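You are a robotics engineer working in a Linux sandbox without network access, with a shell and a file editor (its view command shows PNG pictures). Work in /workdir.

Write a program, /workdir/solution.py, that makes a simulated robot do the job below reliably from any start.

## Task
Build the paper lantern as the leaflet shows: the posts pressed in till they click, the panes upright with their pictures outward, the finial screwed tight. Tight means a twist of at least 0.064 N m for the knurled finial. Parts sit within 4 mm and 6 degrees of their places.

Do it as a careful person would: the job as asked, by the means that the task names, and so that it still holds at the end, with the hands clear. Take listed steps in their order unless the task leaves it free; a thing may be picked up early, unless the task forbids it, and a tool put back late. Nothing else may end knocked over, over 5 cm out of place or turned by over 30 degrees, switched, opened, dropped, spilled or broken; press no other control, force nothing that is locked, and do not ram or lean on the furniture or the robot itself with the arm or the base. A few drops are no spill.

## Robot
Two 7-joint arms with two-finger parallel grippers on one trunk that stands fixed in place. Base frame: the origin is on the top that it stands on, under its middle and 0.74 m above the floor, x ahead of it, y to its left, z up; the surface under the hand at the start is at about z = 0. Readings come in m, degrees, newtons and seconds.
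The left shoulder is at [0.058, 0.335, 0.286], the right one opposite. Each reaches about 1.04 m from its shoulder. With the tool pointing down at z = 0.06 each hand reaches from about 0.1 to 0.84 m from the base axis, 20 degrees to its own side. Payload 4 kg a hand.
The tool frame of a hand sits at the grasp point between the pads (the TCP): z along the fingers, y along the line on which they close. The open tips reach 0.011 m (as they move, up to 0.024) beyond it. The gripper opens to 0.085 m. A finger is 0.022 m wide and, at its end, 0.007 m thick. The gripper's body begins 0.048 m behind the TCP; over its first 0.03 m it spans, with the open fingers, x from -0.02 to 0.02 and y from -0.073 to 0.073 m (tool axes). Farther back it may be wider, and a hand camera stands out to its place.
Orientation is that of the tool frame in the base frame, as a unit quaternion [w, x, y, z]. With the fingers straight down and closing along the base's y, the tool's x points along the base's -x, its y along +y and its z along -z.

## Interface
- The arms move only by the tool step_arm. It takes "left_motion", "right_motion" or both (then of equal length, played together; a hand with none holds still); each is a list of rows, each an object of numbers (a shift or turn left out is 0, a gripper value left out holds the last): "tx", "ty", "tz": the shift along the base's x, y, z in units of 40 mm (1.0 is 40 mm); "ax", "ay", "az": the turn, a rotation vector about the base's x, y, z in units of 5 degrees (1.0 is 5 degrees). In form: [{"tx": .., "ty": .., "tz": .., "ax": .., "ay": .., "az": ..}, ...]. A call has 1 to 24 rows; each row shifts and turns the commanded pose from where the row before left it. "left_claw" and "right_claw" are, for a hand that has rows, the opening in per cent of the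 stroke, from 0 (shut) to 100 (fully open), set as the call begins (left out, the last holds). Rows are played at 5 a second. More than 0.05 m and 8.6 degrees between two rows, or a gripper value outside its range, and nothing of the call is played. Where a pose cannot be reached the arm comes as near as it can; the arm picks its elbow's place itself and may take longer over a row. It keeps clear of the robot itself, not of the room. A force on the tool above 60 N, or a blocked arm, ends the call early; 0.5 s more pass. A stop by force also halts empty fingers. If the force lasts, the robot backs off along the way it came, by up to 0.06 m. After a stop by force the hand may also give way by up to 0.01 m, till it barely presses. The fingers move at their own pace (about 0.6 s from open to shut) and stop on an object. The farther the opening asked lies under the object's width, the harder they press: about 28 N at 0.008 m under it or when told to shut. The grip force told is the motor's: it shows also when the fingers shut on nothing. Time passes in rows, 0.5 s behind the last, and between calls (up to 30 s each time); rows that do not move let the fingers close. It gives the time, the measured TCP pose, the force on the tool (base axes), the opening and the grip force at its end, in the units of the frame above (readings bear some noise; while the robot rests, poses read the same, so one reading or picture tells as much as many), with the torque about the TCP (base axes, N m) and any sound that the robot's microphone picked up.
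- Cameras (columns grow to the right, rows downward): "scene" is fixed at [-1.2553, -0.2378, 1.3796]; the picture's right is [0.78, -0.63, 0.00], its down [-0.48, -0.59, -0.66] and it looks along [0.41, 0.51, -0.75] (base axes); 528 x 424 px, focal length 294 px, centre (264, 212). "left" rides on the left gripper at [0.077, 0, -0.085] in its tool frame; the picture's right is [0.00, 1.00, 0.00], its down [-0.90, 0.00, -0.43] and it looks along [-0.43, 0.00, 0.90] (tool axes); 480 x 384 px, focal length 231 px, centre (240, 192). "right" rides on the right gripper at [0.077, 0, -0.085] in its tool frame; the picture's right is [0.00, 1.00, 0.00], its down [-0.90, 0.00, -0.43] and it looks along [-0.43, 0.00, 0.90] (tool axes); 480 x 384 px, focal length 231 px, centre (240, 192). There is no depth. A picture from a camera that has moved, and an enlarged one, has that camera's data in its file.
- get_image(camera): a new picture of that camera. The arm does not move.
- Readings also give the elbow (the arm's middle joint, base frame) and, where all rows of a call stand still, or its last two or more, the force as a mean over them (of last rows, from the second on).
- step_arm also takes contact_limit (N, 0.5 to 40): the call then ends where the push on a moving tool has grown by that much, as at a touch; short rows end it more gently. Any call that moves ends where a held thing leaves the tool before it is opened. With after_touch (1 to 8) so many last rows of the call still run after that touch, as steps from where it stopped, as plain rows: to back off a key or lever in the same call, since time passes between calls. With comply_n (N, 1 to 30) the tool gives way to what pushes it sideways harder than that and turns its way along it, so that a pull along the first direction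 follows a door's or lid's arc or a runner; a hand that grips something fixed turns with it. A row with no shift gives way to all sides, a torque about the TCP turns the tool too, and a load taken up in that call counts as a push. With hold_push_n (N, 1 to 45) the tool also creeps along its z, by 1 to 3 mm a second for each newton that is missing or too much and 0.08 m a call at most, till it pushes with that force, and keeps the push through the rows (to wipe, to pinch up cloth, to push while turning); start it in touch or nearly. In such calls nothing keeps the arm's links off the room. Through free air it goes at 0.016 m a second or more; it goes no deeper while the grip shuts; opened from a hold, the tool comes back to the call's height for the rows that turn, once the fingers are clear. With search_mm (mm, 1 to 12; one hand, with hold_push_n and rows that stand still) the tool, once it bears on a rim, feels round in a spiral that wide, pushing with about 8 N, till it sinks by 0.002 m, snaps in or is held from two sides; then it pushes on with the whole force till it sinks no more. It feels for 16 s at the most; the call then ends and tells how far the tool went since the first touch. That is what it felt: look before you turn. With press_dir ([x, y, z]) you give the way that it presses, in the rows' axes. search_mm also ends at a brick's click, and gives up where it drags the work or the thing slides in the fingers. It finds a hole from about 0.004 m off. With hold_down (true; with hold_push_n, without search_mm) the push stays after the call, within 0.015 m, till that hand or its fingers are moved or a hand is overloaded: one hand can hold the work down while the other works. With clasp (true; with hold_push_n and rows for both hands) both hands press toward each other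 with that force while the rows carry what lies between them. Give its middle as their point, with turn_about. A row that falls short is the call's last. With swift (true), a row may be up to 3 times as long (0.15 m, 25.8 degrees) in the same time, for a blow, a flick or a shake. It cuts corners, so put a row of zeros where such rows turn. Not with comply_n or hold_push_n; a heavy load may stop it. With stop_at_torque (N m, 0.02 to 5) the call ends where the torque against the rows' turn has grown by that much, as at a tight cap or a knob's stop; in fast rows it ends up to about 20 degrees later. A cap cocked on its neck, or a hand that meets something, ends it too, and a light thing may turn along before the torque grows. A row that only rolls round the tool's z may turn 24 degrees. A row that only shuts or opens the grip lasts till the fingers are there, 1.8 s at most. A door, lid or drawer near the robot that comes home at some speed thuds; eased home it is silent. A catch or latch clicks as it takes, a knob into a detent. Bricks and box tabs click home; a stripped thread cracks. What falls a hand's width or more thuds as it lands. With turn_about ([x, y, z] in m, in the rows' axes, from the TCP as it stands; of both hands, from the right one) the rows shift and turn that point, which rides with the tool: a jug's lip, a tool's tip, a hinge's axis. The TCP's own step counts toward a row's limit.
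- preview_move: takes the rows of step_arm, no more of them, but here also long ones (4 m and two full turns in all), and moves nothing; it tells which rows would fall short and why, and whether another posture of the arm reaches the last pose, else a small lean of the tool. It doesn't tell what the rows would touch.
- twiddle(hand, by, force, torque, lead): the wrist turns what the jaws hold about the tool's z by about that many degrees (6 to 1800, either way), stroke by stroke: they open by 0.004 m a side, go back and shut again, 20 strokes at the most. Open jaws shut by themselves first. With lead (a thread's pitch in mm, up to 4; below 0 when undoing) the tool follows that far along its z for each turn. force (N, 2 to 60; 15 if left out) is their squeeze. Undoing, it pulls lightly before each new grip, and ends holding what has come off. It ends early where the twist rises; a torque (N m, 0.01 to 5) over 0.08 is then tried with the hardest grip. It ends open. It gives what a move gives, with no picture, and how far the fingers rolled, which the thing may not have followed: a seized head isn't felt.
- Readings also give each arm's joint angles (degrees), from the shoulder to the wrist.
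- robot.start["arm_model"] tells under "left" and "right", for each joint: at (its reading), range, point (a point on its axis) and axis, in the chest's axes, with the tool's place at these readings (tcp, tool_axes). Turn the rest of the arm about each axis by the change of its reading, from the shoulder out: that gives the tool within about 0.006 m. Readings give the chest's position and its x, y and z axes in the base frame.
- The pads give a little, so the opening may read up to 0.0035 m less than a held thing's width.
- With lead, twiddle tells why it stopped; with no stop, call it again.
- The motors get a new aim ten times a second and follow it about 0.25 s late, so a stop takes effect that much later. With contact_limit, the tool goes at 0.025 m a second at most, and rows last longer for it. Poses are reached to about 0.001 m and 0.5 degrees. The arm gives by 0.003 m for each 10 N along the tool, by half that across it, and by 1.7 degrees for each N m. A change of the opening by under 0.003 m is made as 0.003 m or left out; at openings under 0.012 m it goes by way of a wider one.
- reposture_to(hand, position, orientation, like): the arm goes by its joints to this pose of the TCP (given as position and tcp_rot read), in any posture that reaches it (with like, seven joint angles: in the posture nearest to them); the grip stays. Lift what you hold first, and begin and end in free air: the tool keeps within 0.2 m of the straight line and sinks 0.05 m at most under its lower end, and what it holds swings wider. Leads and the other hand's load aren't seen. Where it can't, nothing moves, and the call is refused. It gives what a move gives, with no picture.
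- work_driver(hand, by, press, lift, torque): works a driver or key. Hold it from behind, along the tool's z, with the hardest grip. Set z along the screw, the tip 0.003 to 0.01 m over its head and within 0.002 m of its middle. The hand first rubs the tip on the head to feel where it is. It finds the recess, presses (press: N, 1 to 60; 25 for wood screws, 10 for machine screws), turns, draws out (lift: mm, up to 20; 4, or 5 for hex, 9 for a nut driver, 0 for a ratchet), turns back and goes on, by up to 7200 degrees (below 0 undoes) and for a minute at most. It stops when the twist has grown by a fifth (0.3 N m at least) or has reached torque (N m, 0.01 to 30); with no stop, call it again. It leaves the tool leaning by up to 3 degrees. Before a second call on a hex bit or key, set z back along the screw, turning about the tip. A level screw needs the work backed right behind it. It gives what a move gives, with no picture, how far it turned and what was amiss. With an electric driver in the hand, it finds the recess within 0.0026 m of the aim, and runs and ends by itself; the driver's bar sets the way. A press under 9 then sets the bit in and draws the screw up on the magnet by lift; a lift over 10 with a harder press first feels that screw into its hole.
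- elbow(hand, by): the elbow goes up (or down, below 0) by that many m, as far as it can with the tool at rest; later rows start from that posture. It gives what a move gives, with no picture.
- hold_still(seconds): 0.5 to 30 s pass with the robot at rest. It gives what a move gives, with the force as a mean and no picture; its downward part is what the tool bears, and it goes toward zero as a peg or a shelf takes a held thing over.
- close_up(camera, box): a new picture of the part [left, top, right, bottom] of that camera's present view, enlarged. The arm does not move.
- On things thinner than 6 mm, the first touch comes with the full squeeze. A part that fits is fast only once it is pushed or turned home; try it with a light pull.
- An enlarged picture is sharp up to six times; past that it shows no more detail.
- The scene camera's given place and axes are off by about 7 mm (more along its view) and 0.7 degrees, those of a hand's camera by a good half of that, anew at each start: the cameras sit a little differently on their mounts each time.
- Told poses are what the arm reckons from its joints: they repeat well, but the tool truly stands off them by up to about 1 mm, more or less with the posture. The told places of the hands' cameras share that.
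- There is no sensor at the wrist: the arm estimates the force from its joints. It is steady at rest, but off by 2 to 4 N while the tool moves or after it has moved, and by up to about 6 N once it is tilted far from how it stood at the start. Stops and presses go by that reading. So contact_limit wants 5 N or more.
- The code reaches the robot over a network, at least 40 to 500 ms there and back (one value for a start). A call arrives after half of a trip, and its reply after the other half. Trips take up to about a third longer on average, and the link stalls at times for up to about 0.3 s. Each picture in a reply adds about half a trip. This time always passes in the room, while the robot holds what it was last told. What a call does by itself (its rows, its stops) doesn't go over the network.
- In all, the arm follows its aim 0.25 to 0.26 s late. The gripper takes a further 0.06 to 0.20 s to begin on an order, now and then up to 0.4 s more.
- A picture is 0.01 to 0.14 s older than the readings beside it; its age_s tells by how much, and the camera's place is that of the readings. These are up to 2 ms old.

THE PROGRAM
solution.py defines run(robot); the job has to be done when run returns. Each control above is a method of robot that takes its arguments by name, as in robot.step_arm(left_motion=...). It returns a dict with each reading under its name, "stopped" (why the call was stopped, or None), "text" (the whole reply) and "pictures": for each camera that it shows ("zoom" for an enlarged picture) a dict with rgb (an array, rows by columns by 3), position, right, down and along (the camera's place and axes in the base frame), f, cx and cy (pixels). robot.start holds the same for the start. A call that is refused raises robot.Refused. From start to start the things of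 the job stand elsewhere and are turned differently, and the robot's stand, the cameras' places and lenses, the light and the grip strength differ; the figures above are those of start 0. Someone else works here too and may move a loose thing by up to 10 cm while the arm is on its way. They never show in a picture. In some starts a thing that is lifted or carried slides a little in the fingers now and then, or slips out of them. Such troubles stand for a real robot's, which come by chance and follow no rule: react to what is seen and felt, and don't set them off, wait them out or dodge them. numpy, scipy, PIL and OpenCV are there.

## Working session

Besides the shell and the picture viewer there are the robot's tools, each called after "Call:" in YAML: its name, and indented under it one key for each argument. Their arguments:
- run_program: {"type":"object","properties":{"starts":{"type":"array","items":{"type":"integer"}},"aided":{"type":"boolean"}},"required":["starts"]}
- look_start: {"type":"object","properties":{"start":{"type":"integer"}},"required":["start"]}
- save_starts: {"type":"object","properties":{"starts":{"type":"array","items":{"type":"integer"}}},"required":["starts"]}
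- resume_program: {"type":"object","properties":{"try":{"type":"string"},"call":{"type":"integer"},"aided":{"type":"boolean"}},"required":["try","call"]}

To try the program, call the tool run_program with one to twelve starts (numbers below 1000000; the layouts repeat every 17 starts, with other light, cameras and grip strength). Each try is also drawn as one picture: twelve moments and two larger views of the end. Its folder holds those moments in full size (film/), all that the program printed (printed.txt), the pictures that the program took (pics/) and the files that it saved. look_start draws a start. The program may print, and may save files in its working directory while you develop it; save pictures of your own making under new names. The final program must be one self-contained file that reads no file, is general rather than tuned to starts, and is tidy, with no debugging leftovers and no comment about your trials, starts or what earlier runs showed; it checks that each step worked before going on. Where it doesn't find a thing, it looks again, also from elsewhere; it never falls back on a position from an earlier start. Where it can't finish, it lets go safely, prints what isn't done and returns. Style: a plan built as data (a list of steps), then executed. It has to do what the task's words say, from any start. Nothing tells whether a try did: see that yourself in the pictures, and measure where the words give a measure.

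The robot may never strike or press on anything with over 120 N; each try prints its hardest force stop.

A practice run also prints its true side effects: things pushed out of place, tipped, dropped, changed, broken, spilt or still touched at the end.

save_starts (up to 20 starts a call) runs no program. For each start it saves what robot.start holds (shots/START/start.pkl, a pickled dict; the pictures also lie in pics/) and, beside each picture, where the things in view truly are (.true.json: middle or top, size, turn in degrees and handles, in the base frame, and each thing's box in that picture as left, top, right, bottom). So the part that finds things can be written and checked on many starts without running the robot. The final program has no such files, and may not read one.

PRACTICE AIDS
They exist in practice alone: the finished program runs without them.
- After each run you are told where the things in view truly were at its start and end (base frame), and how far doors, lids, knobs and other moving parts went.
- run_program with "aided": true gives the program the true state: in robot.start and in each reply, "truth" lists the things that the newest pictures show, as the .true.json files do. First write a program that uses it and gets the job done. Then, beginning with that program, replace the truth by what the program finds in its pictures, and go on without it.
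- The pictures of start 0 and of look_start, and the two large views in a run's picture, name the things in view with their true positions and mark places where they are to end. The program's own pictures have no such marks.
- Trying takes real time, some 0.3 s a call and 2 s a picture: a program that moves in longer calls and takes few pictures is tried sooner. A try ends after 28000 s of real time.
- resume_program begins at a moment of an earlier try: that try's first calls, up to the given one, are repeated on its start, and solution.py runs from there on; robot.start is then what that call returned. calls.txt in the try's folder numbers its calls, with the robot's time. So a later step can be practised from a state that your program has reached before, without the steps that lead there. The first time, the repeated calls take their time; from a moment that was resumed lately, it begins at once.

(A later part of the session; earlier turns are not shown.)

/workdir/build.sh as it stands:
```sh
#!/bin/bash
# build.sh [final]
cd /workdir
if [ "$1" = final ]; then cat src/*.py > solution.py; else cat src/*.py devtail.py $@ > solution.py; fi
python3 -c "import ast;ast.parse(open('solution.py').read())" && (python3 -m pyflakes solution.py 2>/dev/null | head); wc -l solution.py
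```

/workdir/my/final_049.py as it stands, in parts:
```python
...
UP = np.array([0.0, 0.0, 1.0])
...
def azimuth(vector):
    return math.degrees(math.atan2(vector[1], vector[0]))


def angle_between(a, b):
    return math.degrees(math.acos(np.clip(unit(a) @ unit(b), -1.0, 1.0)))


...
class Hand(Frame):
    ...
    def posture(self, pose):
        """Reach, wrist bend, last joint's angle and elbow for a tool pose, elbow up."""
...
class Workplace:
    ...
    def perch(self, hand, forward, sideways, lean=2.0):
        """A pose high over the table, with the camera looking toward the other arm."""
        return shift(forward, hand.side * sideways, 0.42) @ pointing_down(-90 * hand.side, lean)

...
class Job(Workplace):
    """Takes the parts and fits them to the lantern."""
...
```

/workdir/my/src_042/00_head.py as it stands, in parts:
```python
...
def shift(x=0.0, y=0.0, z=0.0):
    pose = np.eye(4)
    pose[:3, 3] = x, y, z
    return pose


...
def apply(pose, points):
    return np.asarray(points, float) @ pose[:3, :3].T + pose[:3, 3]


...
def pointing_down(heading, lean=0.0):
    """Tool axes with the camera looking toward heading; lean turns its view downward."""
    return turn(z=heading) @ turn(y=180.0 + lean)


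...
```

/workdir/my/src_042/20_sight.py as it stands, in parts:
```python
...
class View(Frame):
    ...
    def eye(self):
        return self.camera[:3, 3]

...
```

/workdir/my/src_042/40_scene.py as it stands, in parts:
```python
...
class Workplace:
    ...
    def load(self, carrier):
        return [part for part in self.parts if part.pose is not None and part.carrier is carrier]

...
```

```bash
cd /workdir && grep -n "def rise" -B2 -A150 src/40_scene.py | sed -n 1,190p; ls runs/049_start1030/pics | sed -n 1,400p | grep -v json | tr '\n' ' '
```

```text
151-                raise NoGrasp(f"there is no free way for the {hand.name} hand")
152-
153:    def rise(self, hand, height, step=0.015):
154-        """Lifts a hand straight up; slantwise or turning where the arm cannot do that."""
155-        slants = [(0, 0), *itertools.product((10, 25, 50), range(0, 360, 45))]
156-        ways = [apply(turn(z=heading), [math.tan(math.radians(slant)), 0, 1])
157-                for slant, heading in slants]
158-        goals = [moved(hand.aim, height * way) for way in ways]
159-        if not hand.held:
160-            goals += [plumb(goals[0]) @ turn(z=roll) for roll in (0, 45, -45, 90, -90)]
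161-        hand.move(next((goal for goal in goals if hand.can_follow([goal])), goals[0]), step=step)
162-
163-    def perch(self, hand, forward, sideways, lean=2.0):
164-        """A pose high over the table, with the camera looking toward the other arm."""
165-        return shift(forward, hand.side * sideways, 0.42) @ pointing_down(-90 * hand.side, lean)
166-
167-    def park(self, hand):
168-        """Takes a hand out of the way, and its arm into an easy posture."""
169-        lantern = 0.0 if self.base.pose is None else hand.side * self.base.pose[1, 3]
170-        goal = self.perch(hand, 0.37, max(0.57, lantern + 0.47))
171-        if gap(hand.pose, goal)[0] > 0.02:
172-            way = self.way_to(hand, goal, 0.0)
173-            if way:
174-                hand.sweep(way)
175-            else:
176-                self.rise(hand, max(0.25 - hand.aim[2, 3], 0.0), 0.04)
177-                with contextlib.suppress(Trouble):
178-                    self.rise(hand, max(0.36 - hand.aim[2, 3], 0.0), 0.04)
179-                hand.untwist(goal)
180-        if hand.twisted:
181-            hand.untwist(goal)
182-
183-    # ------------------------------------------------------------ looking
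184-
185-    def vantages(self, hand, points, distances, leans, ignored=()):
186-        """Poses from which a free hand sees the points, as (worth, heading, pose)."""
187-        target = (points.min(0) + points.max(0)) / 2
188-        obstacles = self.obstacles(hand)
189-        found = []
190-        for heading, distance, lean in itertools.product(range(0, 360, 20), distances, leans):
191-            pose = hand.viewpoint(target, distance, heading, lean)
192-            strain = hand.strain(pose)
193-            if strain < 0.85 and clearance(pose, STROKE, obstacles + [self.terrain])[0] > 0.025:
194-                eye = apply(pose, hand.camera[:3, 3])
195-                entries = [t.entry(eye, points - eye) for t in obstacles if t not in ignored]
196-                seen = np.mean(np.min(entries, axis=0) > 0.98)
197-                found.append((seen - 0.3 * strain - 0.6 * distance / distances[0], heading, pose))
198-        return found
199-
200-    def tour(self, hand, things, distances, leans, earlier=(), along=np.zeros(3)):
201-        """Views of some things, one for each distance, from new headings or along a line."""
202-        points = np.vstack([thing.extent for thing in things])
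203-        self.park(self.rig.other(hand))
204-        views, headings = [], [azimuth(view.camera[:3, 2]) for view in earlier]
205-        for distance in distances:
206-            def worth(vantage):
207-                apart = min([abs(wrap(vantage[1] - h)) for h in headings] + [100])
208-                facing = abs((vantage[2] @ hand.camera)[:3, 2] @ along)
209-                return vantage[0] + apart / 100 + 2 * facing - gap(hand.pose, vantage[2])[1] / 700
210-
211-            ranges = distance * np.array([1, 1.35, 1.8])
212-            vantages = self.vantages(hand, points, ranges, leans, things)
213-            for _, heading, pose in sorted(vantages, key=worth, reverse=True)[:4]:
214-                if self.travel(hand, pose, STROKE):
215-                    views.append(hand.look(points, 1.2 + 0.03 / np.ptp(points, axis=0).max()))
216-                    headings.append(heading)
217-                    break
218-        return views
219-
220-    def free_hands(self):
221-        return [hand for hand in self.rig.hands if not hand.held]
222-
223-    def hands_by_distance(self, point):
224-        return sorted(self.rig.hands, key=lambda hand: np.linalg.norm(hand.pose[:3, 3] - point))
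225-
226-    def nearest_hand(self, point):
227-        """The free hand that works most easily over a point."""
228-        def unease(hand):
229-            return abs(np.linalg.norm((point - hand.shoulder)[:2]) - 0.36)
230-        return min(self.free_hands(), key=unease)
231-
232-    def survey(self, forward=0.3):
233-        """Wide views of the whole work area from the free hands."""
234-        views = []
235-        for hand in sorted(self.rig.hands, key=lambda hand: -hand.side * hand.pose[1, 3]):
236-            self.park(hand)
237-        for hand in self.free_hands():
238-            for sideways, lean in ((0.52, 2.0), (0.12, 12.0)):
239-                if self.travel(hand, self.perch(hand, forward, sideways, lean), STROKE):
240-                    views.append(hand.look())
241-            self.park(hand)
242-        return views
243-
244-    def spot(self, thing, views, centre, radius, rests, ruled_out=()):
245-        """Puts a thing where its colours are best seen; tells whether they are seen at all."""
246-        others = self.known(thing) + list(ruled_out)
247-        pose, score = max((search(views, thing, rest, centre, radius, others) for rest in rests),
248-                          key=lambda found: found[1])
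249-        if score > 0.08:
250-            thing.pose, thing.carrier, thing.askew = pose, None, False
251-        return score > 0.08
252-
253-    def looseness(self, thing):
254-        """How far a thing at rest may be from where it is thought to be."""
255-        if thing.carrier is self.pane_rack:
256-            return 1.2, 1.5, 0.3, 0.3, 1.2, 1
257-        if thing.carrier is self.post_rack:
258-            return 1.5, 1.5, 0.3, 0.5, 0.5, 2.5
259-        if thing.holder:
260-            return 4, 1, 4, 2, 4, 2
261-        if thing.askew:
262-            return 2.5, 2.5, 2.5, 3, 3, 3
263-        yaw = 0 if thing.round and thing.upright else min(12.0, 0.25 / thing.radius)
264-        return 4.5, 4.5, 0.3, 0, 0, yaw
265-
266-    def refine(self, thing, views, spread, reach):
267-        """Fits a thing to the views; gives the share of its outline that is really there."""
268-        unknowns = [Unknown(thing, spread, shift(*apply(thing.pose, thing.centre)))]
269-        unknowns += [Unknown(view, VIEW_SPREAD) for view in views[1:]]
270-        return fit(views, [thing], unknowns, self.known(thing) + self.load(thing), reach)[thing]
271-
272-    def open_ground(self, points):
273-        """Which points lie on the table, and not under the leaflet."""
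274-        on_table = ~self.terrain.beyond[self.terrain.cells(points)]
275-        return on_table & (self.leaflet.distance(points + MM * UP) > 0)
276-
277-    def track_down(self, part, views, centre, radius, ruled_out=()):
278-        """Gives a part the pose, in any attitude, that suits the views best; tells how well."""
279-        others = self.known(part) + list(ruled_out)
280-        stray = Stray(views, part, centre, radius, others, self.open_ground)
281-
282-        def trial():
283-            support = self.refine(part, views, self.looseness(part), 14 * MM)
284-            score = stray.score(part.pose)
285-            return support + score, support * (score > 0.08)
286-
287-        poses = stray.poses(8)
288-        if not poses:
289-            return 0.0
290-        part.carrier, part.askew = None, True
291-        best_outcome([part, *views], poses, trial)
292-        return best_outcome([part, *views], slid(part.pose), trial)[1]
293-
294-    def settle(self, part, views):
295-        """Gives a part the pose, at rest on the table, that suits best; tells how well."""
296-        centre = part.middle
297-        poses = [part.pose for rest in part.rests if self.spot(part, views, centre, 0.03, [rest])]
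298-        if not poses:
299-            return 0.0
300-        return best_outcome([part, *views], poses,
301-                            lambda: self.refine(part, views, self.looseness(part), 14 * MM))
302-
303-    def inspect(self, thing):
000_left.png 000_right.png 000_scene.png 016_left.png 020_left.png 025_right.png 029_right.png 037_zoom.png 042_zoom.png 048_zoom.png 052_zoom.png 064_zoom.png 069_zoom.png 075_zoom.png 079_zoom.png 082_zoom.png 087_zoom.png 091_zoom.png 096_zoom.png 103_zoom.png 108_zoom.png 123_zoom.png 128_zoom.png 137_zoom.png 140_zoom.png 148_zoom.png 151_zoom.png 158_zoom.png 178_zoom.png 181_zoom.png 188_zoom.png 193_zoom.png 200_zoom.png 220_zoom.png 223_zoom.png 229_zoom.png 234_zoom.png 237_zoom.png 255_zoom.png 260_zoom.png 266_zoom.png 270_zoom.png 277_zoom.png 290_zoom.png 293_zoom.png 299_zoom.png 304_zoom.png 307_zoom.png 313_zoom.png 314_zoom.png 322_zoom.png 326_zoom.png 329_zoom.png 334_zoom.png 338_zoom.png 426_zoom.png 429_zoom.png 433_zoom.png 452_zoom.png 455_zoom.png 462_zoom.png 465_zoom.png 472_zoom.png 478_zoom.png 479_zoom.png 489_zoom.png 492_zoom.png 499_zoom.png 502_zoom.png 505_zoom.png 521_zoom.png 522_zoom.png 529_zoom.png 532_zoom.png 540_zoom.png 543_zoom.png 546_zoom.png 553_zoom.png 554_zoom.png 560_zoom.png 564_zoom.png 571_zoom.png 574_zoom.png 577_zoom.png 586_zoom.png 587_zoom.png 595_zoom.png 598_zoom.png 604_zoom.png 607_zoom.png 610_zoom.png 616_zoom.png 617_zoom.png 624_zoom.png 629_zoom.png 635_zoom.png 638_zoom.png 641_zoom.png 656_zoom.png 657_zoom.png 663_zoom.png 668_zoom.png 681_zoom.png 682_zoom.png 
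```

```bash
cd /workdir && cat > solution.py <<'EOF'
def run(robot):
    print(robot.start["text"])
EOF
```

```text
(no output)
```

Call:
resume_program:
  try: "049_start1030"
  call: 299

```text
start 1030: the program ran to its end; ended at 448 s after 0 calls; force stops 0; side effects: lantern house is still touched; picture: runs/051_start1030/film.png
truly, at the start (base frame, m): battery tea light middle [0.446, -0.02, 0.019], turned 62.0 degrees; star pane middle [0.246, 0.321, 0.058], turned -74.0 degrees; tree pane middle [0.207, 0.189, 0.058], turned -74.0 degrees; moon pane middle [0.175, 0.301, 0.058], turned -74.0 degrees; house pane middle [0.284, 0.212, 0.058], turned -74.0 degrees; lantern roof middle [0.42, -0.251, 0.029], turned -89.0 degrees; grooved post middle [0.308, -0.161, 0.069], turned -110.0 degrees; grooved post middle [0.231, -0.197, 0.069], turned -110.0 degrees; grooved post middle [0.288, -0.217, 0.069], turned -110.0 degrees; leaflet middle [0.604, -0.02, 0.133], turned -90.0 degrees; folded pink t-shirt middle [0.539, 0.335, 0.031], turned 91.0 degrees; pane rack middle [0.227, 0.255, 0.011], turned -74.0 degrees; folded pink t-shirt middle [0.54, 0.344, 0.01], turned 89.0 degrees; post rack middle [0.27, -0.179, 0.011], turned -110.0 degrees; lantern base middle [0.3, 0.0, 0.013], turned -90.0 degrees
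truly, at the end (base frame, m): battery tea light middle [0.3, 0.001, 0.039], turned 62.0 degrees; star pane middle [0.246, 0.322, 0.058], turned -74.0 degrees; tree pane middle [0.208, 0.189, 0.058], turned -74.0 degrees; moon pane middle [0.175, 0.301, 0.058], turned -74.0 degrees; house pane middle [0.282, 0.211, 0.088], turned -74.0 degrees; lantern roof middle [0.42, -0.251, 0.029], turned -89.0 degrees; grooved post middle [0.255, 0.045, 0.073], turned -90.0 degrees; grooved post middle [0.255, -0.045, 0.073], turned -90.0 degrees; grooved post middle [0.345, 0.045, 0.073], turned -90.0 degrees; grooved post middle [0.345, -0.045, 0.073], turned -90.0 degrees; knurled finial middle [0.49, -0.51, 0.016], turned 87.0 degrees; pane rack middle [0.227, 0.256, 0.011], turned -74.0 degrees; lantern base middle [0.3, 0.0, 0.013], turned -90.0 degrees; folded pink t-shirt middle [0.539, 0.335, 0.031], turned 91.0 degrees; folded pink t-shirt middle [0.54, 0.344, 0.01], turned 89.0 degrees; leaflet middle [0.604, -0.02, 0.133], turned -90.0 degrees
time: 448.4
left_position: [0.2819, 0.2118, 0.1358]
left_tcp_rot: [-0.002, 0.601, 0.799, -0.002]
left_wrist_force: [-0.9, 0.3, -0.8]
left_wrist_torque: [-0.15, -0.27, -0.13]
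left_grip_width: 0.0024
left_grasp_force: 36.9
left_joint angles: [80.3, 14.7, 63.5, 136.3, -21.3, 39.3, -106.7]
left_elbow: [0.0881, 0.2209, 0.6908]
right_position: [0.3701, -0.57, 0.4203]
right_tcp_rot: [0.011, 0.707, -0.707, 0.012]
right_wrist_force: [0.7, 1.6, -0.6]
right_wrist_torque: [-0.48, 0.17, 0.11]
right_grip_width: 0.052
right_grasp_force: 0.0
right_joint angles: [-17.3, 9.9, 24.8, 75.4, -2.8, 94.2, -48.5]
right_elbow: [0.13, -0.3579, 0.6999]
left joints allow a turn about the tool's z of: [310.0, -140.0]
chest position: [0.0001, -0.0001, 0.2857]
chest axes: [[1.0, 0.0, 0.0], [0.0, 1.0, 0.0], [0.0, 0.0, 1.0]]
```

Call:
resume_program:
  try: "049_start1030"
  call: 303

```text
start 1030: the program ran to its end; ended at 457 s after 0 calls; force stops 0; side effects: lantern house is still touched; picture: runs/052_start1030/film.png
truly, at the start (base frame, m): battery tea light middle [0.446, -0.02, 0.019], turned 62.0 degrees; star pane middle [0.246, 0.321, 0.058], turned -74.0 degrees; tree pane middle [0.207, 0.189, 0.058], turned -74.0 degrees; moon pane middle [0.175, 0.301, 0.058], turned -74.0 degrees; house pane middle [0.284, 0.212, 0.058], turned -74.0 degrees; lantern roof middle [0.42, -0.251, 0.029], turned -89.0 degrees; grooved post middle [0.308, -0.161, 0.069], turned -110.0 degrees; grooved post middle [0.231, -0.197, 0.069], turned -110.0 degrees; grooved post middle [0.288, -0.217, 0.069], turned -110.0 degrees; leaflet middle [0.604, -0.02, 0.133], turned -90.0 degrees; folded pink t-shirt middle [0.539, 0.335, 0.031], turned 91.0 degrees; pane rack middle [0.227, 0.255, 0.011], turned -74.0 degrees; folded pink t-shirt middle [0.54, 0.344, 0.01], turned 89.0 degrees; post rack middle [0.27, -0.179, 0.011], turned -110.0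 degrees; lantern base middle [0.3, 0.0, 0.013], turned -90.0 degrees
truly, at the end (base frame, m): battery tea light middle [0.3, 0.001, 0.039], turned 62.0 degrees; star pane middle [0.246, 0.322, 0.058], turned -74.0 degrees; tree pane middle [0.208, 0.189, 0.058], turned -74.0 degrees; moon pane middle [0.175, 0.301, 0.058], turned -74.0 degrees; house pane middle [0.338, 0.027, 0.224], turned 115.0 degrees; lantern roof middle [0.42, -0.251, 0.029], turned -89.0 degrees; grooved post middle [0.255, 0.045, 0.073], turned -90.0 degrees; grooved post middle [0.255, -0.045, 0.073], turned -90.0 degrees; grooved post middle [0.345, 0.045, 0.073], turned -90.0 degrees; grooved post middle [0.345, -0.045, 0.073], turned -90.0 degrees; knurled finial middle [0.49, -0.51, 0.016], turned 87.0 degrees; lantern base middle [0.3, 0.0, 0.013], turned -90.0 degrees; leaflet middle [0.604, -0.02, 0.133], turned -90.0 degrees; post rack middle [0.269, -0.179, 0.011], turned -110.0 degrees; pane rack middle [0.227, 0.256, 0.011], turned -74.0 degrees; teal pen cap middle [0.501, -0.674, 0.036], turned 90.0 degrees
time: 456.8
left_position: [0.3392, 0.0265, 0.2712]
left_tcp_rot: [0.001, 0.842, -0.54, 0.002]
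left_wrist_force: [-1.7, 0.7, -0.6]
left_wrist_torque: [-0.27, -0.46, 0.03]
left_grip_width: 0.0024
left_grasp_force: 36.9
left_joint angles: [175.2, -41.4, 91.3, 95.9, 41.7, 84.5, -22.8]
left_elbow: [0.3341, 0.3409, 0.6058]
left hand out of reach, approached as far as the arm can: row 8 (row 8: joint 1 at its end (1 is at the shoulder); short by 0.007 m and 7.0 degrees)
right_position: [0.37, -0.5701, 0.4204]
right_tcp_rot: [0.011, 0.707, -0.707, 0.012]
right_wrist_force: [0.7, 1.7, -0.7]
right_wrist_torque: [-0.51, 0.18, 0.13]
right_grip_width: 0.052
right_grasp_force: 0.0
right_joint angles: [-17.3, 9.9, 24.8, 75.4, -2.8, 94.2, -48.5]
right_elbow: [0.13, -0.3579, 0.6999]
left joints allow a turn about the tool's z of: [200.0, -160.0]
chest position: [0.0001, -0.0001, 0.2857]
chest axes: [[1.0, 0.0, 0.0], [0.0, 1.0, 0.0], [0.0, 0.0, 1.0]]
```

Call:
resume_program:
  try: "049_start1030"
  call: 312

```text
start 1030: the program ran to its end; ended at 464 s after 0 calls; force stops 0; side effects: lantern house is still touched; picture: runs/053_start1030/film.png
truly, at the start (base frame, m): battery tea light middle [0.446, -0.02, 0.019], turned 62.0 degrees; star pane middle [0.246, 0.321, 0.058], turned -74.0 degrees; tree pane middle [0.207, 0.189, 0.058], turned -74.0 degrees; moon pane middle [0.175, 0.301, 0.058], turned -74.0 degrees; house pane middle [0.284, 0.212, 0.058], turned -74.0 degrees; lantern roof middle [0.42, -0.251, 0.029], turned -89.0 degrees; grooved post middle [0.308, -0.161, 0.069], turned -110.0 degrees; grooved post middle [0.231, -0.197, 0.069], turned -110.0 degrees; grooved post middle [0.288, -0.217, 0.069], turned -110.0 degrees; leaflet middle [0.604, -0.02, 0.133], turned -90.0 degrees; folded pink t-shirt middle [0.539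, 0.335, 0.031], turned 91.0 degrees; pane rack middle [0.227, 0.255, 0.011], turned -74.0 degrees; folded pink t-shirt middle [0.54, 0.344, 0.01], turned 89.0 degrees; post rack middle [0.27, -0.179, 0.011], turned -110.0 degrees; lantern base middle [0.3, 0.0, 0.013], turned -90.0 degrees
truly, at the end (base frame, m): battery tea light middle [0.3, 0.001, 0.039], turned 62.0 degrees; star pane middle [0.246, 0.322, 0.058], turned -74.0 degrees; tree pane middle [0.208, 0.189, 0.058], turned -74.0 degrees; moon pane middle [0.175, 0.301, 0.058], turned -74.0 degrees; house pane middle [0.369, 0.571, 0.373], turned -90.0 degrees; lantern roof middle [0.42, -0.251, 0.029], turned -89.0 degrees; grooved post middle [0.255, 0.045, 0.073], turned -90.0 degrees; grooved post middle [0.255, -0.045, 0.073], turned -90.0 degrees; grooved post middle [0.345, 0.045, 0.073], turned -90.0 degrees; grooved post middle [0.345, -0.045, 0.073], turned -90.0 degrees; knurled finial middle [0.49, -0.51, 0.016], turned 87.0 degrees; teal pen cap middle [0.501, -0.674, 0.036], turned 90.0 degrees; pink t-shirt middle [0.528, 0.684, 0.03], its own corners (two of the hem, then the upper outer ends) [[0.563, 0.672, 0.002], [0.554, 0.614, 0.002], [0.573, 0.651, 0.023], [0.494, 0.683, 0.002]], the middle of its top edge [0.496, 0.62, 0.002], 21% lying open
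time: 463.8
left_position: [0.3691, 0.5707, 0.4198]
left_tcp_rot: [-0.015, 0.708, 0.706, 0.011]
left_wrist_force: [-1.4, 1.2, -0.3]
left_wrist_torque: [-0.17, -0.34, -0.04]
left_grip_width: 0.0024
left_grasp_force: 36.9
left_joint angles: [88.2, -26.9, 91.5, 76.4, 29.6, 101.4, -80.2]
left_elbow: [0.0661, 0.5149, 0.6638]
right_position: [0.3702, -0.5698, 0.4203]
right_tcp_rot: [0.011, 0.707, -0.707, 0.012]
right_wrist_force: [0.8, 1.6, -0.7]
right_wrist_torque: [-0.48, 0.2, 0.11]
right_grip_width: 0.052
right_grasp_force: 0.0
right_joint angles: [-17.3, 9.9, 24.7, 75.5, -2.8, 94.1, -48.6]
right_elbow: [0.13, -0.3579, 0.6999]
left joints allow a turn about the tool's z of: [270.0, -110.0]
chest position: [0.0001, -0.0001, 0.2857]
chest axes: [[1.0, 0.0, 0.0], [0.0, 1.0, 0.0], [0.0, 0.0, 1.0]]
```

```bash
cd /workdir && ./build.sh final && cmp solution.py my/final_049.py && echo same; sed -n 60,152p src/40_scene.py; cat > my/probe_tail.py <<'EOF'


def run(robot):
    import pickle
    st = pickle.load(open('/workdir/shots/0/start.pkl', 'rb')) if False else None
    print(robot.start["text"])
EOF
grep -n "def pointing_down" -A8 src/*.py; ls shots | head -50 | tr '\n' ' '
```

```text
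2710 solution.py
same
        return best[1]

    def cells(self, points):
        index = np.rint((points - self.grid[0, 0]) / self.CELL).astype(int)
        index = index.clip(0, len(self.grid) - 1)
        return index[..., 1], index[..., 0]

    def distance(self, points):
        return points[:, 2] - self.height[self.cells(points)]

    def spare(self):
        """How far each cell is from anything but bare table."""
        return self.spread(~self.bare | (self.height > 0))


class Workplace:
    """What is known of the things on the table, and the ways to look at and get about them."""

    def __init__(self, robot):
        self.rig = Rig(robot)
        self.base, self.leaflet = make_base(), make_leaflet()
        self.post_rack, self.pane_rack = make_post_rack(), make_pane_rack()
        self.posts = [make_post() for _ in SOCKETS]
        self.panes = {picture: Pane(picture, paint) for picture, paint in PANE_PAINTS.items()}
        self.tea_light, self.roof, self.finial = make_tea_light(), make_roof(), make_finial()
        self.parts = [*self.posts, self.tea_light, *self.panes.values(), self.roof, self.finial]
        self.terrain = Terrain()

    def known(self, *but):
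        """The things whose places are known, but for some and what they carry."""
        things = [self.base, self.leaflet, self.post_rack, self.pane_rack, *self.parts]
        return [t for t in things if t.pose is not None and t not in but and t.carrier not in but]

    def load(self, carrier):
        return [part for part in self.parts if part.pose is not None and part.carrier is carrier]

    # ------------------------------------------------------------ getting about

    def obstacles(self, hand):
        return self.known(hand) + self.rig.stand + self.rig.other(hand).body()

    def passable(self, hand, start, goals, opening):
        """Whether hand and load keep well off all things on the way through the goals."""
        things = self.known(hand) + [self.terrain]
        robot = self.rig.stand + self.rig.other(hand).body()
        ends = start, goals[-1]
        least_swing = min(0.14, *(hand.swing(pose) - MM for pose in ends))
        least_room = max(-4 * MM, min(0, *(clearance(p, opening, robot)[0] - MM for p in ends)))
        for pose in hand.course(start, goals):
            if (hand.swing(pose) < least_swing or clearance(pose, opening, things)[0] < 0.02
                    or clearance(pose, opening, robot)[0] < least_room):
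                return False
            if hand.held:
                dots = apply(pose @ hand.held.pose, hand.held.solids[0].dots(0.012))
                if room(dots, things).min() < 0.02 or room(dots, robot).min() < 0.005:
                    return False
        return True

    def way_to(self, hand, goal, opening, onward=()):
        """Poses that lead up, across and down to a goal, as low and straight as is safe."""
        start = hand.aim
        for via in hand.detours(start, goal):
            refusals = 0
            for z in min(start[2, 3], goal[2, 3]) + LIFTS:
                first, *across = [at_height(p, max(z, p[2, 3])) for p in [start, *via, goal]]
                up = [first] if z > start[2, 3] + MM else []
                down = [goal] if z > goal[2, 3] + MM else []
                way = up + across + down
                if refusals < 2 and self.passable(hand, first, across, max(hand.opening, opening)):
                    if hand.can_follow(way + list(onward)):
                        return way
                    refusals += 1
        return []

    def travel(self, hand, goal, opening=None, onward=()):
        """Moves to a goal, if there is a safe way to it and the arm could go onward from there."""
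        if hand.flipped and not hand.held:
            self.park(hand)
        way = self.way_to(hand, goal, opening or 0.0, onward)
        if not way and hand.twisted:
            self.park(hand)
            way = self.way_to(hand, goal, opening or 0.0, onward)
        if way:
            hand.sweep(way, opening)
        return bool(way) and (not onward or hand.can_follow(onward))

    def must_travel(self, hand, goal):
        if not self.travel(hand, goal):
            self.park(self.rig.other(hand))
            self.park(hand)
            if not self.travel(hand, goal):
                raise NoGrasp(f"there is no free way for the {hand.name} hand")

src/00_head.py:106:def pointing_down(heading, lean=0.0):
src/00_head.py-107-    """Tool axes with the camera looking toward heading; lean turns its view downward."""
src/00_head.py-108-    return turn(z=heading) @ turn(y=180.0 + lean)
src/00_head.py-109-
src/00_head.py-110-
src/00_head.py-111-def plumb(pose):
src/00_head.py-112-    """A tool pose turned in place to point straight down."""
src/00_head.py-113-    return shift(*pose[:3, 3]) @ pointing_down(azimuth(pose[:3, 1]) - 90)
src/00_head.py-114-
0 1 10 11 12 13 14 15 16 2 3 4 5 6 7 8 800 801 802 803 804 805 806 807 808 809 810 811 812 813 814 815 816 817 818 819 9 
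```

```bash
cd /workdir && cat > o_like.py <<'EOF'
import pickle, types, sys
src=open('my/final_049.py').read(); M={}; exec(src,M); globals().update(M)
st=pickle.load(open('shots/0/start.pkl','rb'))
robot=types.SimpleNamespace(start=st,Refused=Exception)
job=Job(robot); hand=job.rig.hands[0]
def like(hand,goal):
    _, bend, roll, elbow = hand.posture(goal)
    wrist, upper_arm = hand.wrist(goal), elbow - hand.shoulder
    return [round(float(a),1) for a in [hand.swivel_sense * azimuth(wrist - hand.shoulder), angle_between(upper_arm, UP),0.0, angle_between(upper_arm, wrist - elbow), 0.0, bend, roll]]
if __name__=='__main__':
    g=job.perch(hand,.37,.57); print(like(hand,g),Rotation.from_matrix(g[:3,:3]).as_quat())
    print(st['arm_model']['left']['range'])
EOF
python3 o_like.py
```

```text
[-35.7, 9.8, 0.0, 74.9, 0.0, 94.1, -54.2] [ 0.70699909  0.70699909  0.01234071 -0.01234071]
[[-175.0, 175.0], [-126.0, 126.0], [-175.0, 175.0], [2.0, 145.0], [-175.0, 175.0], [-117.0, 117.0], [-175.0, 175.0]]
```

```bash
cd /workdir && cat > solution.py <<'EOF'
def run(robot):
    q=[-0.0123,0.707,0.707,0.0123]
    def go(label,**k):
        try:
            r=robot.reposture_to(hand='left',**k); print(label,'OK',r['left_joint angles'],r['left_position'],r['time']); return True
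        except robot.Refused as e:
            print(label,'REFUSED',e); return False
    L=[-35.7, 9.8, 0.0, 74.9, 0.0, 94.1, -54.2]
    for i in range(2):
        if go('like',position=[.37,.57,.42],orientation=q,like=L): return
    J=robot.start['left_joint angles']
    mid=[(a+b)/2 for a,b in zip(J,L)]
    go('mid',position=[.37,.57,.42],orientation=q,like=mid)
    go('like',position=[.37,.57,.42],orientation=q,like=L)
EOF
```

```text
(no output)
```

Call:
resume_program:
  try: "049_start1030"
  call: 312

```text
start 1030: the program ran to its end; ended at 465 s after 4 calls; force stops 0; side effects: lantern house is still touched; picture: runs/054_start1030/film.png
truly, at the start (base frame, m): battery tea light middle [0.446, -0.02, 0.019], turned 62.0 degrees; star pane middle [0.246, 0.321, 0.058], turned -74.0 degrees; tree pane middle [0.207, 0.189, 0.058], turned -74.0 degrees; moon pane middle [0.175, 0.301, 0.058], turned -74.0 degrees; house pane middle [0.284, 0.212, 0.058], turned -74.0 degrees; lantern roof middle [0.42, -0.251, 0.029], turned -89.0 degrees; grooved post middle [0.308, -0.161, 0.069], turned -110.0 degrees; grooved post middle [0.231, -0.197, 0.069], turned -110.0 degrees; grooved post middle [0.288, -0.217, 0.069], turned -110.0 degrees; leaflet middle [0.604, -0.02, 0.133], turned -90.0 degrees; folded pink t-shirt middle [0.539, 0.335, 0.031], turned 91.0 degrees; pane rack middle [0.227, 0.255, 0.011], turned -74.0 degrees; folded pink t-shirt middle [0.54, 0.344, 0.01], turned 89.0 degrees; post rack middle [0.27, -0.179, 0.011], turned -110.0 degrees; lantern base middle [0.3, 0.0, 0.013], turned -90.0 degrees
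truly, at the end (base frame, m): battery tea light middle [0.3, 0.001, 0.039], turned 62.0 degrees; star pane middle [0.246, 0.322, 0.058], turned -74.0 degrees; tree pane middle [0.208, 0.189, 0.058], turned -74.0 degrees; moon pane middle [0.175, 0.301, 0.058], turned -74.0 degrees; house pane middle [0.369, 0.571, 0.372], turned -90.0 degrees; lantern roof middle [0.42, -0.251, 0.029], turned -89.0 degrees; grooved post middle [0.255, 0.045, 0.073], turned -90.0 degrees; grooved post middle [0.255, -0.045, 0.073], turned -90.0 degrees; grooved post middle [0.345, 0.045, 0.073], turned -90.0 degrees; grooved post middle [0.345, -0.045, 0.073], turned -90.0 degrees; knurled finial middle [0.49, -0.51, 0.016], turned 87.0 degrees; teal pen cap middle [0.501, -0.674, 0.036], turned 90.0 degrees; pink t-shirt middle [0.528, 0.684, 0.03], its own corners (two of the hem, then the upper outer ends) [[0.563, 0.672, 0.002], [0.554, 0.614, 0.002], [0.573, 0.651, 0.023], [0.494, 0.683, 0.002]], the middle of its top edge [0.496, 0.62, 0.002], 21% lying open
like REFUSED it found no way there; nothing moved
like REFUSED it found no way there; nothing moved
mid REFUSED it found no way there; nothing moved
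like REFUSED it found no way there; nothing moved
```

```bash
cd /workdir && ./build.sh final; grep -h "reposture" runs/04[07]_*/log.txt runs/03[89]_*/log.txt | cut -c1-260 | grep -i refus | head -20; grep -h "reposture" runs/04[07]_*/log.txt runs/03[89]_*/log.txt | wc -l; cat devtail.py | sed -n 1,60p
```

```text
2710 solution.py
   TROUBLE t200 reposture_to was refused: it found no way there; nothing moved
   TROUBLE t200 reposture_to was refused: it found no way there; nothing moved
   TROUBLE t200 reposture_to was refused: it found no way there; nothing moved
3


# ================= development logging (not part of the final program)
import pickle as _pk, os as _os, time as _time, traceback as _tb
_LOG=open('log.txt','w'); _J=[None]; _N=[0]; _TR={}
def _p(*a): print(*a,file=_LOG,flush=True)
def _ps(T): return '(%.1f %.1f %.1f|y%.1f t%.1f)'%(*(T[:3,3]*1000),azimuth(T[:3,0]),angle_between(T[:3,2],UP))
def _t(): return 't%.0f'%_J[0].rig.reply['time'] if _J[0] else ''
class _Proxy:
    def __init__(s,r): s._r=r; s.start=r.start; s.Refused=r.Refused; s.n=0
    def __getattr__(s,k):
        f=getattr(s._r,k)
        def g(**a):
            s.n+=1
            r=f(**a)
            for t in r.get('truth') or []: _TR.setdefault(t['name'],{})[s.n]=_TR.get(t['name'],{}).get(s.n,[])+[t]
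            if k=='preview_move':
                if 'fall short' in r['text']: _p('      #%d preview:'%s.n,r['text'].replace('\n',' ').replace(' (1 is at the shoulder)','').replace('hand would fall short','')[:110])
            elif k not in('get_image','close_up'):
                h='left' if 'left_motion' in a or a.get('hand')=='left' else 'right'
                extra=' | '.join(l for l in r['text'].split('\n') if not l.startswith(('left','right','chest','truth','time')))
                opt={k_:(round(v,1) if isinstance(v,float) else v) for k_,v in a.items() if 'motion' not in k_ and k_!='press_dir'}
                _p('      #%d t%.1f %s %s n%d %s P%s F%s w%.1f/%.0f J%s %s'%(s.n,r['time'],k[:4],h[0],len(a.get(h+'_motion',[])),opt or '',np.round(np.array(r[h+'_position'])*1000,1).tolist(),r[h+'_wrist_force'],r[h+'_grip_width']*1000,r[h+'_grasp_force'],','.join('%.0f'%v for v in r[h+'_joint angles']),extra[:420]))
            return r
        return g
def _draw(view,things,others):
    im=view.rgb[...,::-1].astype(np.uint8).copy()
    for t in things:
        o=Outline(view,t,[u for u in dict.fromkeys([*things,*others]) if u is not t],3*MM)
        if o.count:
            for p,w in zip(o.pixels,o.match(.4*MM)[1]):
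                x,y=np.rint(p).astype(int); im[y:y+2,x:x+2]=(0,255,0) if w>.2 else (255,0,255)
    return cv2.rotate(im,cv2.ROTATE_180)
def _plain(f): return None if f is None else f.world
_fit=fit
def fit(views,things,unknowns,others=(),reach=6*MM,slack=.8*MM):
    _N[0]+=1; t0=_time.process_time()
    _os.makedirs('fits',exist_ok=True)
    sup=_fit(views,things,unknowns,others,reach,slack)
    _p('   fit%03d %s'%(_N[0],_t()),' '.join('%s %.2f %s'%(t.name,sup[t],_ps(t.world) if i==0 else '') for i,t in enumerate(things)),'|',' '.join('%s%s'%(getattr(u.frame,'name',type(u.frame).__name__)[:5],(u.value*u.spread).round(1).tolist()) for u in unknowns if u.spread.max()>.45).replace(', ',',').replace('-0.0','0').replace('0.0','0'),'cpu%.1f'%(_time.process_time()-t0))
    try: cv2.imwrite('fits/%03d.jpg'%_N[0],np.hstack([_draw(v,things,others) for v in views[:4]]),[1,92])
    except Exception as e: _p('draw failed',e)
    return sup
_ms=Job.measure
def _measure(self,hand,views):
    global fit
    keep=fit; rec=[]
    def quiet(*a,**k):
        r=_fit(*a,**k); rec.append('%.2f'%r.get(hand.held,0)); return r
    fit=quiet
    try: r=_ms(self,hand,views)
    finally: fit=keep
    _N[0]+=1; part=hand.held; marks=self.anchor()[1]; o,sp=difference(inverse(part.grasp.pose),part.pose)
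    _p('   meas%03d %s'%(_N[0],_t()),part.name,'%.2f'%r,_ps(part.world),'/'.join(rec),'inhand',(o*1000).round(1).tolist(),sp.round(1).tolist(),'base',_ps(self.base.pose),'views',len(views))
    cv2.imwrite('fits/%03d.jpg'%_N[0],np.hstack([_draw(v,[part,*marks],self.known()) for v in views[:4]]),[1,92])
    return r
Job.measure=_measure
_td=Workplace.track_down
def _track(self,part,views,centre,radius,*a):
    global fit
```

```bash
cd /workdir && cat > o_like2.py <<'EOF'
from o_like import *
m=st['arm_model']['left']; chest=np.array(st['chest position'])
def fk(q):
    T=np.eye(4); pts=[]
    for a,at,p,ax in zip(q,m['at'],m['point'],m['axis']):
        pts.append(apply(T,p)+chest)
        R=np.eye(4); R[:3,:3]=Rotation.from_rotvec(np.radians(a-at)*np.array(ax)).as_matrix()
        T=T@shift(*p)@R@shift(*-np.array(p))
    return apply(T,m['tcp'])+chest,pts[3]
if __name__=='__main__':
    A=np.array([88.2, -26.9, 91.5, 76.4, 29.6, 101.4, -80.2]); B=np.array([-35.7, 9.8, 0.0, 74.9, 0.0, 94.1, -54.2])
    for s in np.linspace(0,1,9): 
        t,e=fk(A+(B-A)*s); print(round(s,2),t.round(3),e.round(3))
EOF
python3 o_like2.py; grep -h -B3 -A3 "reposture_to was refused" runs/04[07]_*/log.txt runs/03[89]_*/log.txt | cut -c1-220; grep -h " repo " runs/0[34]*/log.txt | wc -l; grep -c "reposture_to was refused" runs/0[234]*/log.txt | grep -v ":0"; grep -l "no way to unwind" runs/*/printed.txt
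```

```text
0.0 [0.369 0.57  0.42 ] [0.066 0.515 0.664]
0.12 [0.346 0.567 0.462] [0.024 0.48  0.677]
0.25 [0.331 0.555 0.493] [0.002 0.438 0.688]
0.38 [0.327 0.541 0.51 ] [-0.002  0.396  0.697]
0.5 [0.333 0.529 0.513] [0.011 0.362 0.703]
0.62 [0.345 0.524 0.502] [0.036 0.341 0.706]
0.75 [0.36  0.528 0.48 ] [0.066 0.336 0.706]
0.88 [0.371 0.54  0.451] [0.095 0.349 0.705]
1.0 [0.378 0.557 0.42 ] [0.115 0.376 0.7  ]
      #135 t196.2 step l n5  P[360.2, 625.6, 73.8] F[0.7, 0.9, 0.4] w38.2/0 J-117,90,-89,110,-121,-55,47 
      #137 t199.0 step l n9  P[366.4, 588.7, 304.6] F[0.7, -0.1, -0.5] w38.2/0 J-92,56,-104,86,-136,-98,64 
      #138 t200.5 step l n5  P[370.3, 570.3, 419.6] F[1.1, 1.2, -0.5] w38.2/0 J-84,36,-98,73,-140,-108,88 
   TROUBLE t200 reposture_to was refused: it found no way there; nothing moved
   TROUBLE t200 reposture_to was refused: it found no way there; nothing moved
   TROUBLE t200 reposture_to was refused: it found no way there; nothing moved
      #142 t214.1 repo l n0 {'hand': 'left', 'position': [0.37, 0.5705074045635369, 0.42], 'orientation': [-0.0123407149398269, 0.7069990853988242, 0.7069990853988243, 0.0123407149398269], 'like': [-36.36466225028682, 9.
      #144 t216.6 step l n9 {'left_claw': 100.0} P[342.6, 635.6, 114.5] F[1.7, -0.6, -1.0] w85.3/0 J-52,30,7,109,-22,45,-66 
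      #147 t219.5 step l n9 {'left_claw': 100.0} P[380.1, 639.3, 114.8] F[0.1, 1.1, 0.5] w85.3/0 J-51,38,-4,91,-3,61,-25 
246
runs/025_start184/log.txt:12
runs/029_start228/log.txt:2
runs/030_start225/log.txt:1
runs/030_start229/log.txt:2
runs/030_start230/log.txt:2
runs/030_start232/log.txt:3
runs/034_start256/log.txt:1
runs/035_start256/log.txt:4
runs/037_start239/log.txt:1
runs/037_start290/log.txt:1
runs/037_start307/log.txt:1
runs/038_start290/log.txt:3
runs/049_start1030/printed.txt
```

```bash
cd /workdir && cat > o_like3.py <<'EOF'
from o_like import *
G=[]
for f,s,z,h in [(.37,.57,.42,-90),(.45,.57,.42,-90),(.37,.57,.36,-90),(.37,.57,.5,-90),(.45,.45,.42,-90),(.37,.65,.42,-90),(.37,.57,.42,-45),(.37,.57,.42,-135)]:
    g=shift(f,s,z)@pointing_down(h,2); x,y,z_,w=Rotation.from_matrix(g[:3,:3]).as_quat().round(4).tolist()
    G.append(([f,s,z],[w,x,y,z_],like(hand,g)))
open('solution.py','w').write('''
G=%r
def run(robot):
    J=robot.start['left_joint angles']; P=robot.start['left_position']; Q=robot.start['left_tcp_rot']
    def go(label,**k):
        try:
            r=robot.reposture_to(hand='left',**k); print(label,'OK',r['left_joint angles'],r['left_position'],r['time']); return True
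        except robot.Refused as e:
            print(label,'REFUSED',e); return False
    for p,q,l in G:
        if go(str(p)+str(q),position=p,orientation=q,like=l):
            if not any(go('  back',position=P,orientation=Q,like=J) for _ in range(3)): return
'''%G)
EOF
python3 o_like3.py
```

```text
(no output)
```

Call:
resume_program:
  try: "049_start1030"
  call: 312

```text
start 1030: the program ran to its end; ended at 465 s after 8 calls; force stops 0; side effects: lantern house is still touched; picture: runs/055_start1030/film.png
truly, at the start (base frame, m): battery tea light middle [0.446, -0.02, 0.019], turned 62.0 degrees; star pane middle [0.246, 0.321, 0.058], turned -74.0 degrees; tree pane middle [0.207, 0.189, 0.058], turned -74.0 degrees; moon pane middle [0.175, 0.301, 0.058], turned -74.0 degrees; house pane middle [0.284, 0.212, 0.058], turned -74.0 degrees; lantern roof middle [0.42, -0.251, 0.029], turned -89.0 degrees; grooved post middle [0.308, -0.161, 0.069], turned -110.0 degrees; grooved post middle [0.231, -0.197, 0.069], turned -110.0 degrees; grooved post middle [0.288, -0.217, 0.069], turned -110.0 degrees; leaflet middle [0.604, -0.02, 0.133], turned -90.0 degrees; folded pink t-shirt middle [0.539, 0.335, 0.031], turned 91.0 degrees; pane rack middle [0.227, 0.255, 0.011], turned -74.0 degrees; folded pink t-shirt middle [0.54, 0.344, 0.01], turned 89.0 degrees; post rack middle [0.27, -0.179, 0.011], turned -110.0 degrees; lantern base middle [0.3, 0.0, 0.013], turned -90.0 degrees
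truly, at the end (base frame, m): battery tea light middle [0.3, 0.001, 0.039], turned 62.0 degrees; star pane middle [0.246, 0.322, 0.058], turned -74.0 degrees; tree pane middle [0.208, 0.189, 0.058], turned -74.0 degrees; moon pane middle [0.175, 0.301, 0.058], turned -74.0 degrees; house pane middle [0.369, 0.571, 0.372], turned -90.0 degrees; lantern roof middle [0.42, -0.251, 0.029], turned -89.0 degrees; grooved post middle [0.255, 0.045, 0.073], turned -90.0 degrees; grooved post middle [0.255, -0.045, 0.073], turned -90.0 degrees; grooved post middle [0.345, 0.045, 0.073], turned -90.0 degrees; grooved post middle [0.345, -0.045, 0.073], turned -90.0 degrees; knurled finial middle [0.49, -0.51, 0.016], turned 87.0 degrees; teal pen cap middle [0.501, -0.674, 0.036], turned 90.0 degrees; pink t-shirt middle [0.528, 0.684, 0.03], its own corners (two of the hem, then the upper outer ends) [[0.563, 0.672, 0.002], [0.554, 0.614, 0.002], [0.573, 0.651, 0.023], [0.494, 0.683, 0.002]], the middle of its top edge [0.496, 0.62, 0.002], 21% lying open
[0.37, 0.57, 0.42][-0.0123, 0.707, 0.707, 0.0123] REFUSED it found no way there; nothing moved
[0.45, 0.57, 0.42][-0.0123, 0.707, 0.707, 0.0123] REFUSED it found no way there; nothing moved
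[0.37, 0.57, 0.36][-0.0123, 0.707, 0.707, 0.0123] REFUSED it found no way there; nothing moved
[0.37, 0.57, 0.5][-0.0123, 0.707, 0.707, 0.0123] REFUSED it found no way there; nothing moved
[0.45, 0.45, 0.42][-0.0123, 0.707, 0.707, 0.0123] REFUSED it found no way there; nothing moved
[0.37, 0.65, 0.42][-0.0123, 0.707, 0.707, 0.0123] REFUSED it found no way there; nothing moved
[0.37, 0.57, 0.42][-0.0161, 0.3826, 0.9237, 0.0067] REFUSED it found no way there; nothing moved
[0.37, 0.57, 0.42][-0.0067, 0.9237, 0.3826, 0.0161] REFUSED it found no way there; nothing moved
```

```bash
cd /workdir && ./build.sh final; grep -h -B4 -A2 "reposture_to was refused" runs/025_start184/log.txt runs/035_start256/log.txt runs/030_start232/log.txt runs/037_start307/log.txt| cut -c1-150 | uniq | head -70
```

```text
2710 solution.py
      #1113 preview: left : row 1, 2, 3, 4, 5, 6 (row 1: joint 6 at its end; short by 0.066 m and 0.0 degrees; another posture of t
      #1114 preview: left : row 1, 2, 3, 4, 5 (row 1: joint 6 at its end; short by 0.006 m and 0.0 degrees; another posture of the 
      #1115 preview: left : row 1, 2, 3, 4, 5, 6 (row 1: joint 6 at its end; short by 0.066 m and 0.0 degrees; another posture of t
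      #1117 t1526.4 step l n2  P[399.2, 103.8, 371.6] F[5.1, -10.3, 46.6] w24.1/0 J80,33,44,72,16,101,-6 stops so far: 1, the hardest at 78 N
   TROUBLE t1526 reposture_to was refused: it found no way there; nothing moved
  > present right t1526
      #1119 preview: left : row 1, 2, 3, 4, 5 (row 1: joint 6 at its end; short by 0.006 m and 0.0 degrees; another posture of the 
--
      #1122 preview: left : row 1, 2, 3, 4, 5, 6 (row 1: joint 6 at its end; short by 0.066 m and 0.0 degrees; another posture of t
      #1123 preview: left : row 1, 2, 3, 4, 5 (row 1: joint 6 at its end; short by 0.006 m and 0.0 degrees; another posture of the 
      #1124 preview: left : row 1, 2, 3, 4, 5, 6 (row 1: joint 6 at its end; short by 0.066 m and 0.0 degrees; another posture of t
      #1126 t1530.7 step l n2  P[399.2, 103.8, 371.6] F[5.1, -10.2, 46.7] w24.1/0 J80,33,44,72,16,101,-6 stops so far: 1, the hardest at 78 N
   TROUBLE t1531 reposture_to was refused: it found no way there; nothing moved
STEP letting go t1531 call 1127
  > put_away right t1531
--
      #1146 preview: left : row 1, 2, 3, 4, 5 (row 1: joint 6 at its end; short by 0.075 m and 0.0 degrees; another posture of the 
      #1147 preview: left : row 1, 2, 3, 4, 5 (row 1: joint 6 at its end; short by 0.015 m and 0.0 degrees; another posture of the 
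      #1148 preview: left : row 1, 2, 3, 4, 5 (row 1: joint 6 at its end; short by 0.075 m and 0.0 degrees; another posture of the 
      #1150 t1543.1 step l n2  P[399.7, 102.3, 373.3] F[0.3, 0.5, -1.6] w24.1/0 J80,33,44,71,16,102,-5 stops so far: 2, the hardest at 78 N
   TROUBLE t1543 reposture_to was refused: it found no way there; nothing moved
      #1152 preview: left : row 1, 2, 3, 4 (row 1: joint 6 at its end; short by 0.015 m and 0.0 degrees; another posture of the arm
      #1153 preview: left : row 1, 2, 3, 4, 5 (row 1: joint 6 at its end; short by 0.075 m and 0.0 degrees; another posture of the 
--
      #1155 preview: left : row 1, 2, 3, 4, 5 (row 1: joint 6 at its end; short by 0.075 m and 0.0 degrees; another posture of the 
      #1156 preview: left : row 1, 2, 3, 4, 5 (row 1: joint 6 at its end; short by 0.015 m and 0.0 degrees; another posture of the 
      #1157 preview: left : row 1, 2, 3, 4, 5 (row 1: joint 6 at its end; short by 0.075 m and 0.0 degrees; another posture of the 
      #1159 t1547.3 step l n2  P[399.7, 102.3, 373.3] F[0.3, 0.3, -1.7] w24.1/0 J80,33,44,71,16,102,-5 stops so far: 2, the hardest at 78 N
   TROUBLE t1547 reposture_to was refused: it found no way there; nothing moved
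      #1161 preview: left : row 1, 2, 3, 4 (row 1: joint 6 at its end; short by 0.015 m and 0.0 degrees; another posture of the arm
      #1162 preview: left : row 1, 2, 3, 4, 5 (row 1: joint 6 at its end; short by 0.075 m and 0.0 degrees; another posture of the 
--
      #1164 preview: left : row 1, 2, 3, 4, 5 (row 1: joint 6 at its end; short by 0.075 m and 0.0 degrees; another posture of the 
      #1165 preview: left : row 1, 2, 3, 4, 5 (row 1: joint 6 at its end; short by 0.015 m and 0.0 degrees; another posture of the 
      #1166 preview: left : row 1, 2, 3, 4, 5 (row 1: joint 6 at its end; short by 0.075 m and 0.0 degrees; another posture of the 
      #1168 t1551.3 step l n2  P[399.7, 102.3, 373.3] F[0.3, 0.5, -1.6] w24.1/0 J80,33,44,71,16,102,-5 stops so far: 2, the hardest at 78 N
   TROUBLE t1551 reposture_to was refused: it found no way there; nothing moved
      #1170 preview: left : row 1, 2, 3, 4 (row 1: joint 6 at its end; short by 0.015 m and 0.0 degrees; another posture of the arm
      #1171 preview: left : row 1, 2, 3, 4, 5 (row 1: joint 6 at its end; short by 0.075 m and 0.0 degrees; another posture of the 
--
      #1173 preview: left : row 1, 2, 3, 4, 5 (row 1: joint 6 at its end; short by 0.075 m and 0.0 degrees; another posture of the 
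      #1174 preview: left : row 1, 2, 3, 4, 5 (row 1: joint 6 at its end; short by 0.015 m and 0.0 degrees; another posture of the 
      #1175 preview: left : row 1, 2, 3, 4, 5 (row 1: joint 6 at its end; short by 0.075 m and 0.0 degrees; another posture of the 
      #1177 t1555.4 step l n2  P[399.7, 102.3, 373.3] F[0.2, 0.3, -1.6] w24.1/0 J80,33,44,71,16,102,-5 stops so far: 2, the hardest at 78 N
   TROUBLE t1555 reposture_to was refused: it found no way there; nothing moved
      #1179 preview: left : row 1, 2, 3, 4 (row 1: joint 6 at its end; short by 0.015 m and 0.0 degrees; another posture of the arm
      #1180 preview: left : row 1, 2, 3, 4, 5 (row 1: joint 6 at its end; short by 0.075 m and 0.0 degrees; another posture of the 
--
      #1182 preview: left : row 1, 2, 3, 4, 5 (row 1: joint 6 at its end; short by 0.075 m and 0.0 degrees; another posture of the 
      #1183 preview: left : row 1, 2, 3, 4, 5 (row 1: joint 6 at its end; short by 0.015 m and 0.0 degrees; another posture of the 
      #1184 preview: left : row 1, 2, 3, 4, 5 (row 1: joint 6 at its end; short by 0.075 m and 0.0 degrees; another posture of the 
      #1186 t1559.4 step l n2  P[399.7, 102.3, 373.3] F[0.1, 0.4, -1.6] w24.1/0 J80,33,44,71,16,102,-5 stops so far: 2, the hardest at 78 N
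   TROUBLE t1559 reposture_to was refused: it found no way there; nothing moved
      #1188 preview: left : row 1, 2, 3, 4 (row 1: joint 6 at its end; short by 0.015 m and 0.0 degrees; another posture of the arm
      #1189 preview: left : row 1, 2, 3, 4, 5 (row 1: joint 6 at its end; short by 0.075 m and 0.0 degrees; another posture of the 
--
      #1191 preview: left : row 1, 2, 3, 4, 5 (row 1: joint 6 at its end; short by 0.075 m and 0.0 degrees; another posture of the 
      #1192 preview: left : row 1, 2, 3, 4, 5 (row 1: joint 6 at its end; short by 0.015 m and 0.0 degrees; another posture of the 
      #1193 preview: left : row 1, 2, 3, 4, 5 (row 1: joint 6 at its end; short by 0.075 m and 0.0 degrees; another posture of the 
      #1195 t1563.4 step l n2  P[399.7, 102.3, 373.3] F[0.1, 0.4, -1.7] w24.1/0 J80,33,44,71,16,102,-5 stops so far: 2, the hardest at 78 N
   TROUBLE t1563 reposture_to was refused: it found no way there; nothing moved
      #1197 preview: left : row 1, 2, 3, 4 (row 1: joint 6 at its end; short by 0.015 m and 0.0 degrees; another posture of the arm
      #1198 preview: left : row 1, 2, 3, 4, 5 (row 1: joint 6 at its end; short by 0.075 m and 0.0 degrees; another posture of the 
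--
      #1200 preview: left : row 1, 2, 3, 4, 5 (row 1: joint 6 at its end; short by 0.075 m and 0.0 degrees; another posture of the 
      #1201 preview: left : row 1, 2, 3, 4, 5 (row 1: joint 6 at its end; short by 0.015 m and 0.0 degrees; another posture of the 
      #1202 preview: left : row 1, 2, 3, 4, 5 (row 1: joint 6 at its end; short by 0.075 m and 0.0 degrees; another posture of the 
      #1204 t1567.6 step l n2  P[399.7, 102.3, 373.3] F[0.2, 0.5, -1.7] w24.1/0 J80,33,44,71,16,102,-5 stops so far: 2, the hardest at 78 N
   TROUBLE t1568 reposture_to was refused: it found no way there; nothing moved
      #1206 preview: left : row 1, 2, 3, 4 (row 1: joint 6 at its end; short by 0.015 m and 0.0 degrees; another posture of the arm
```

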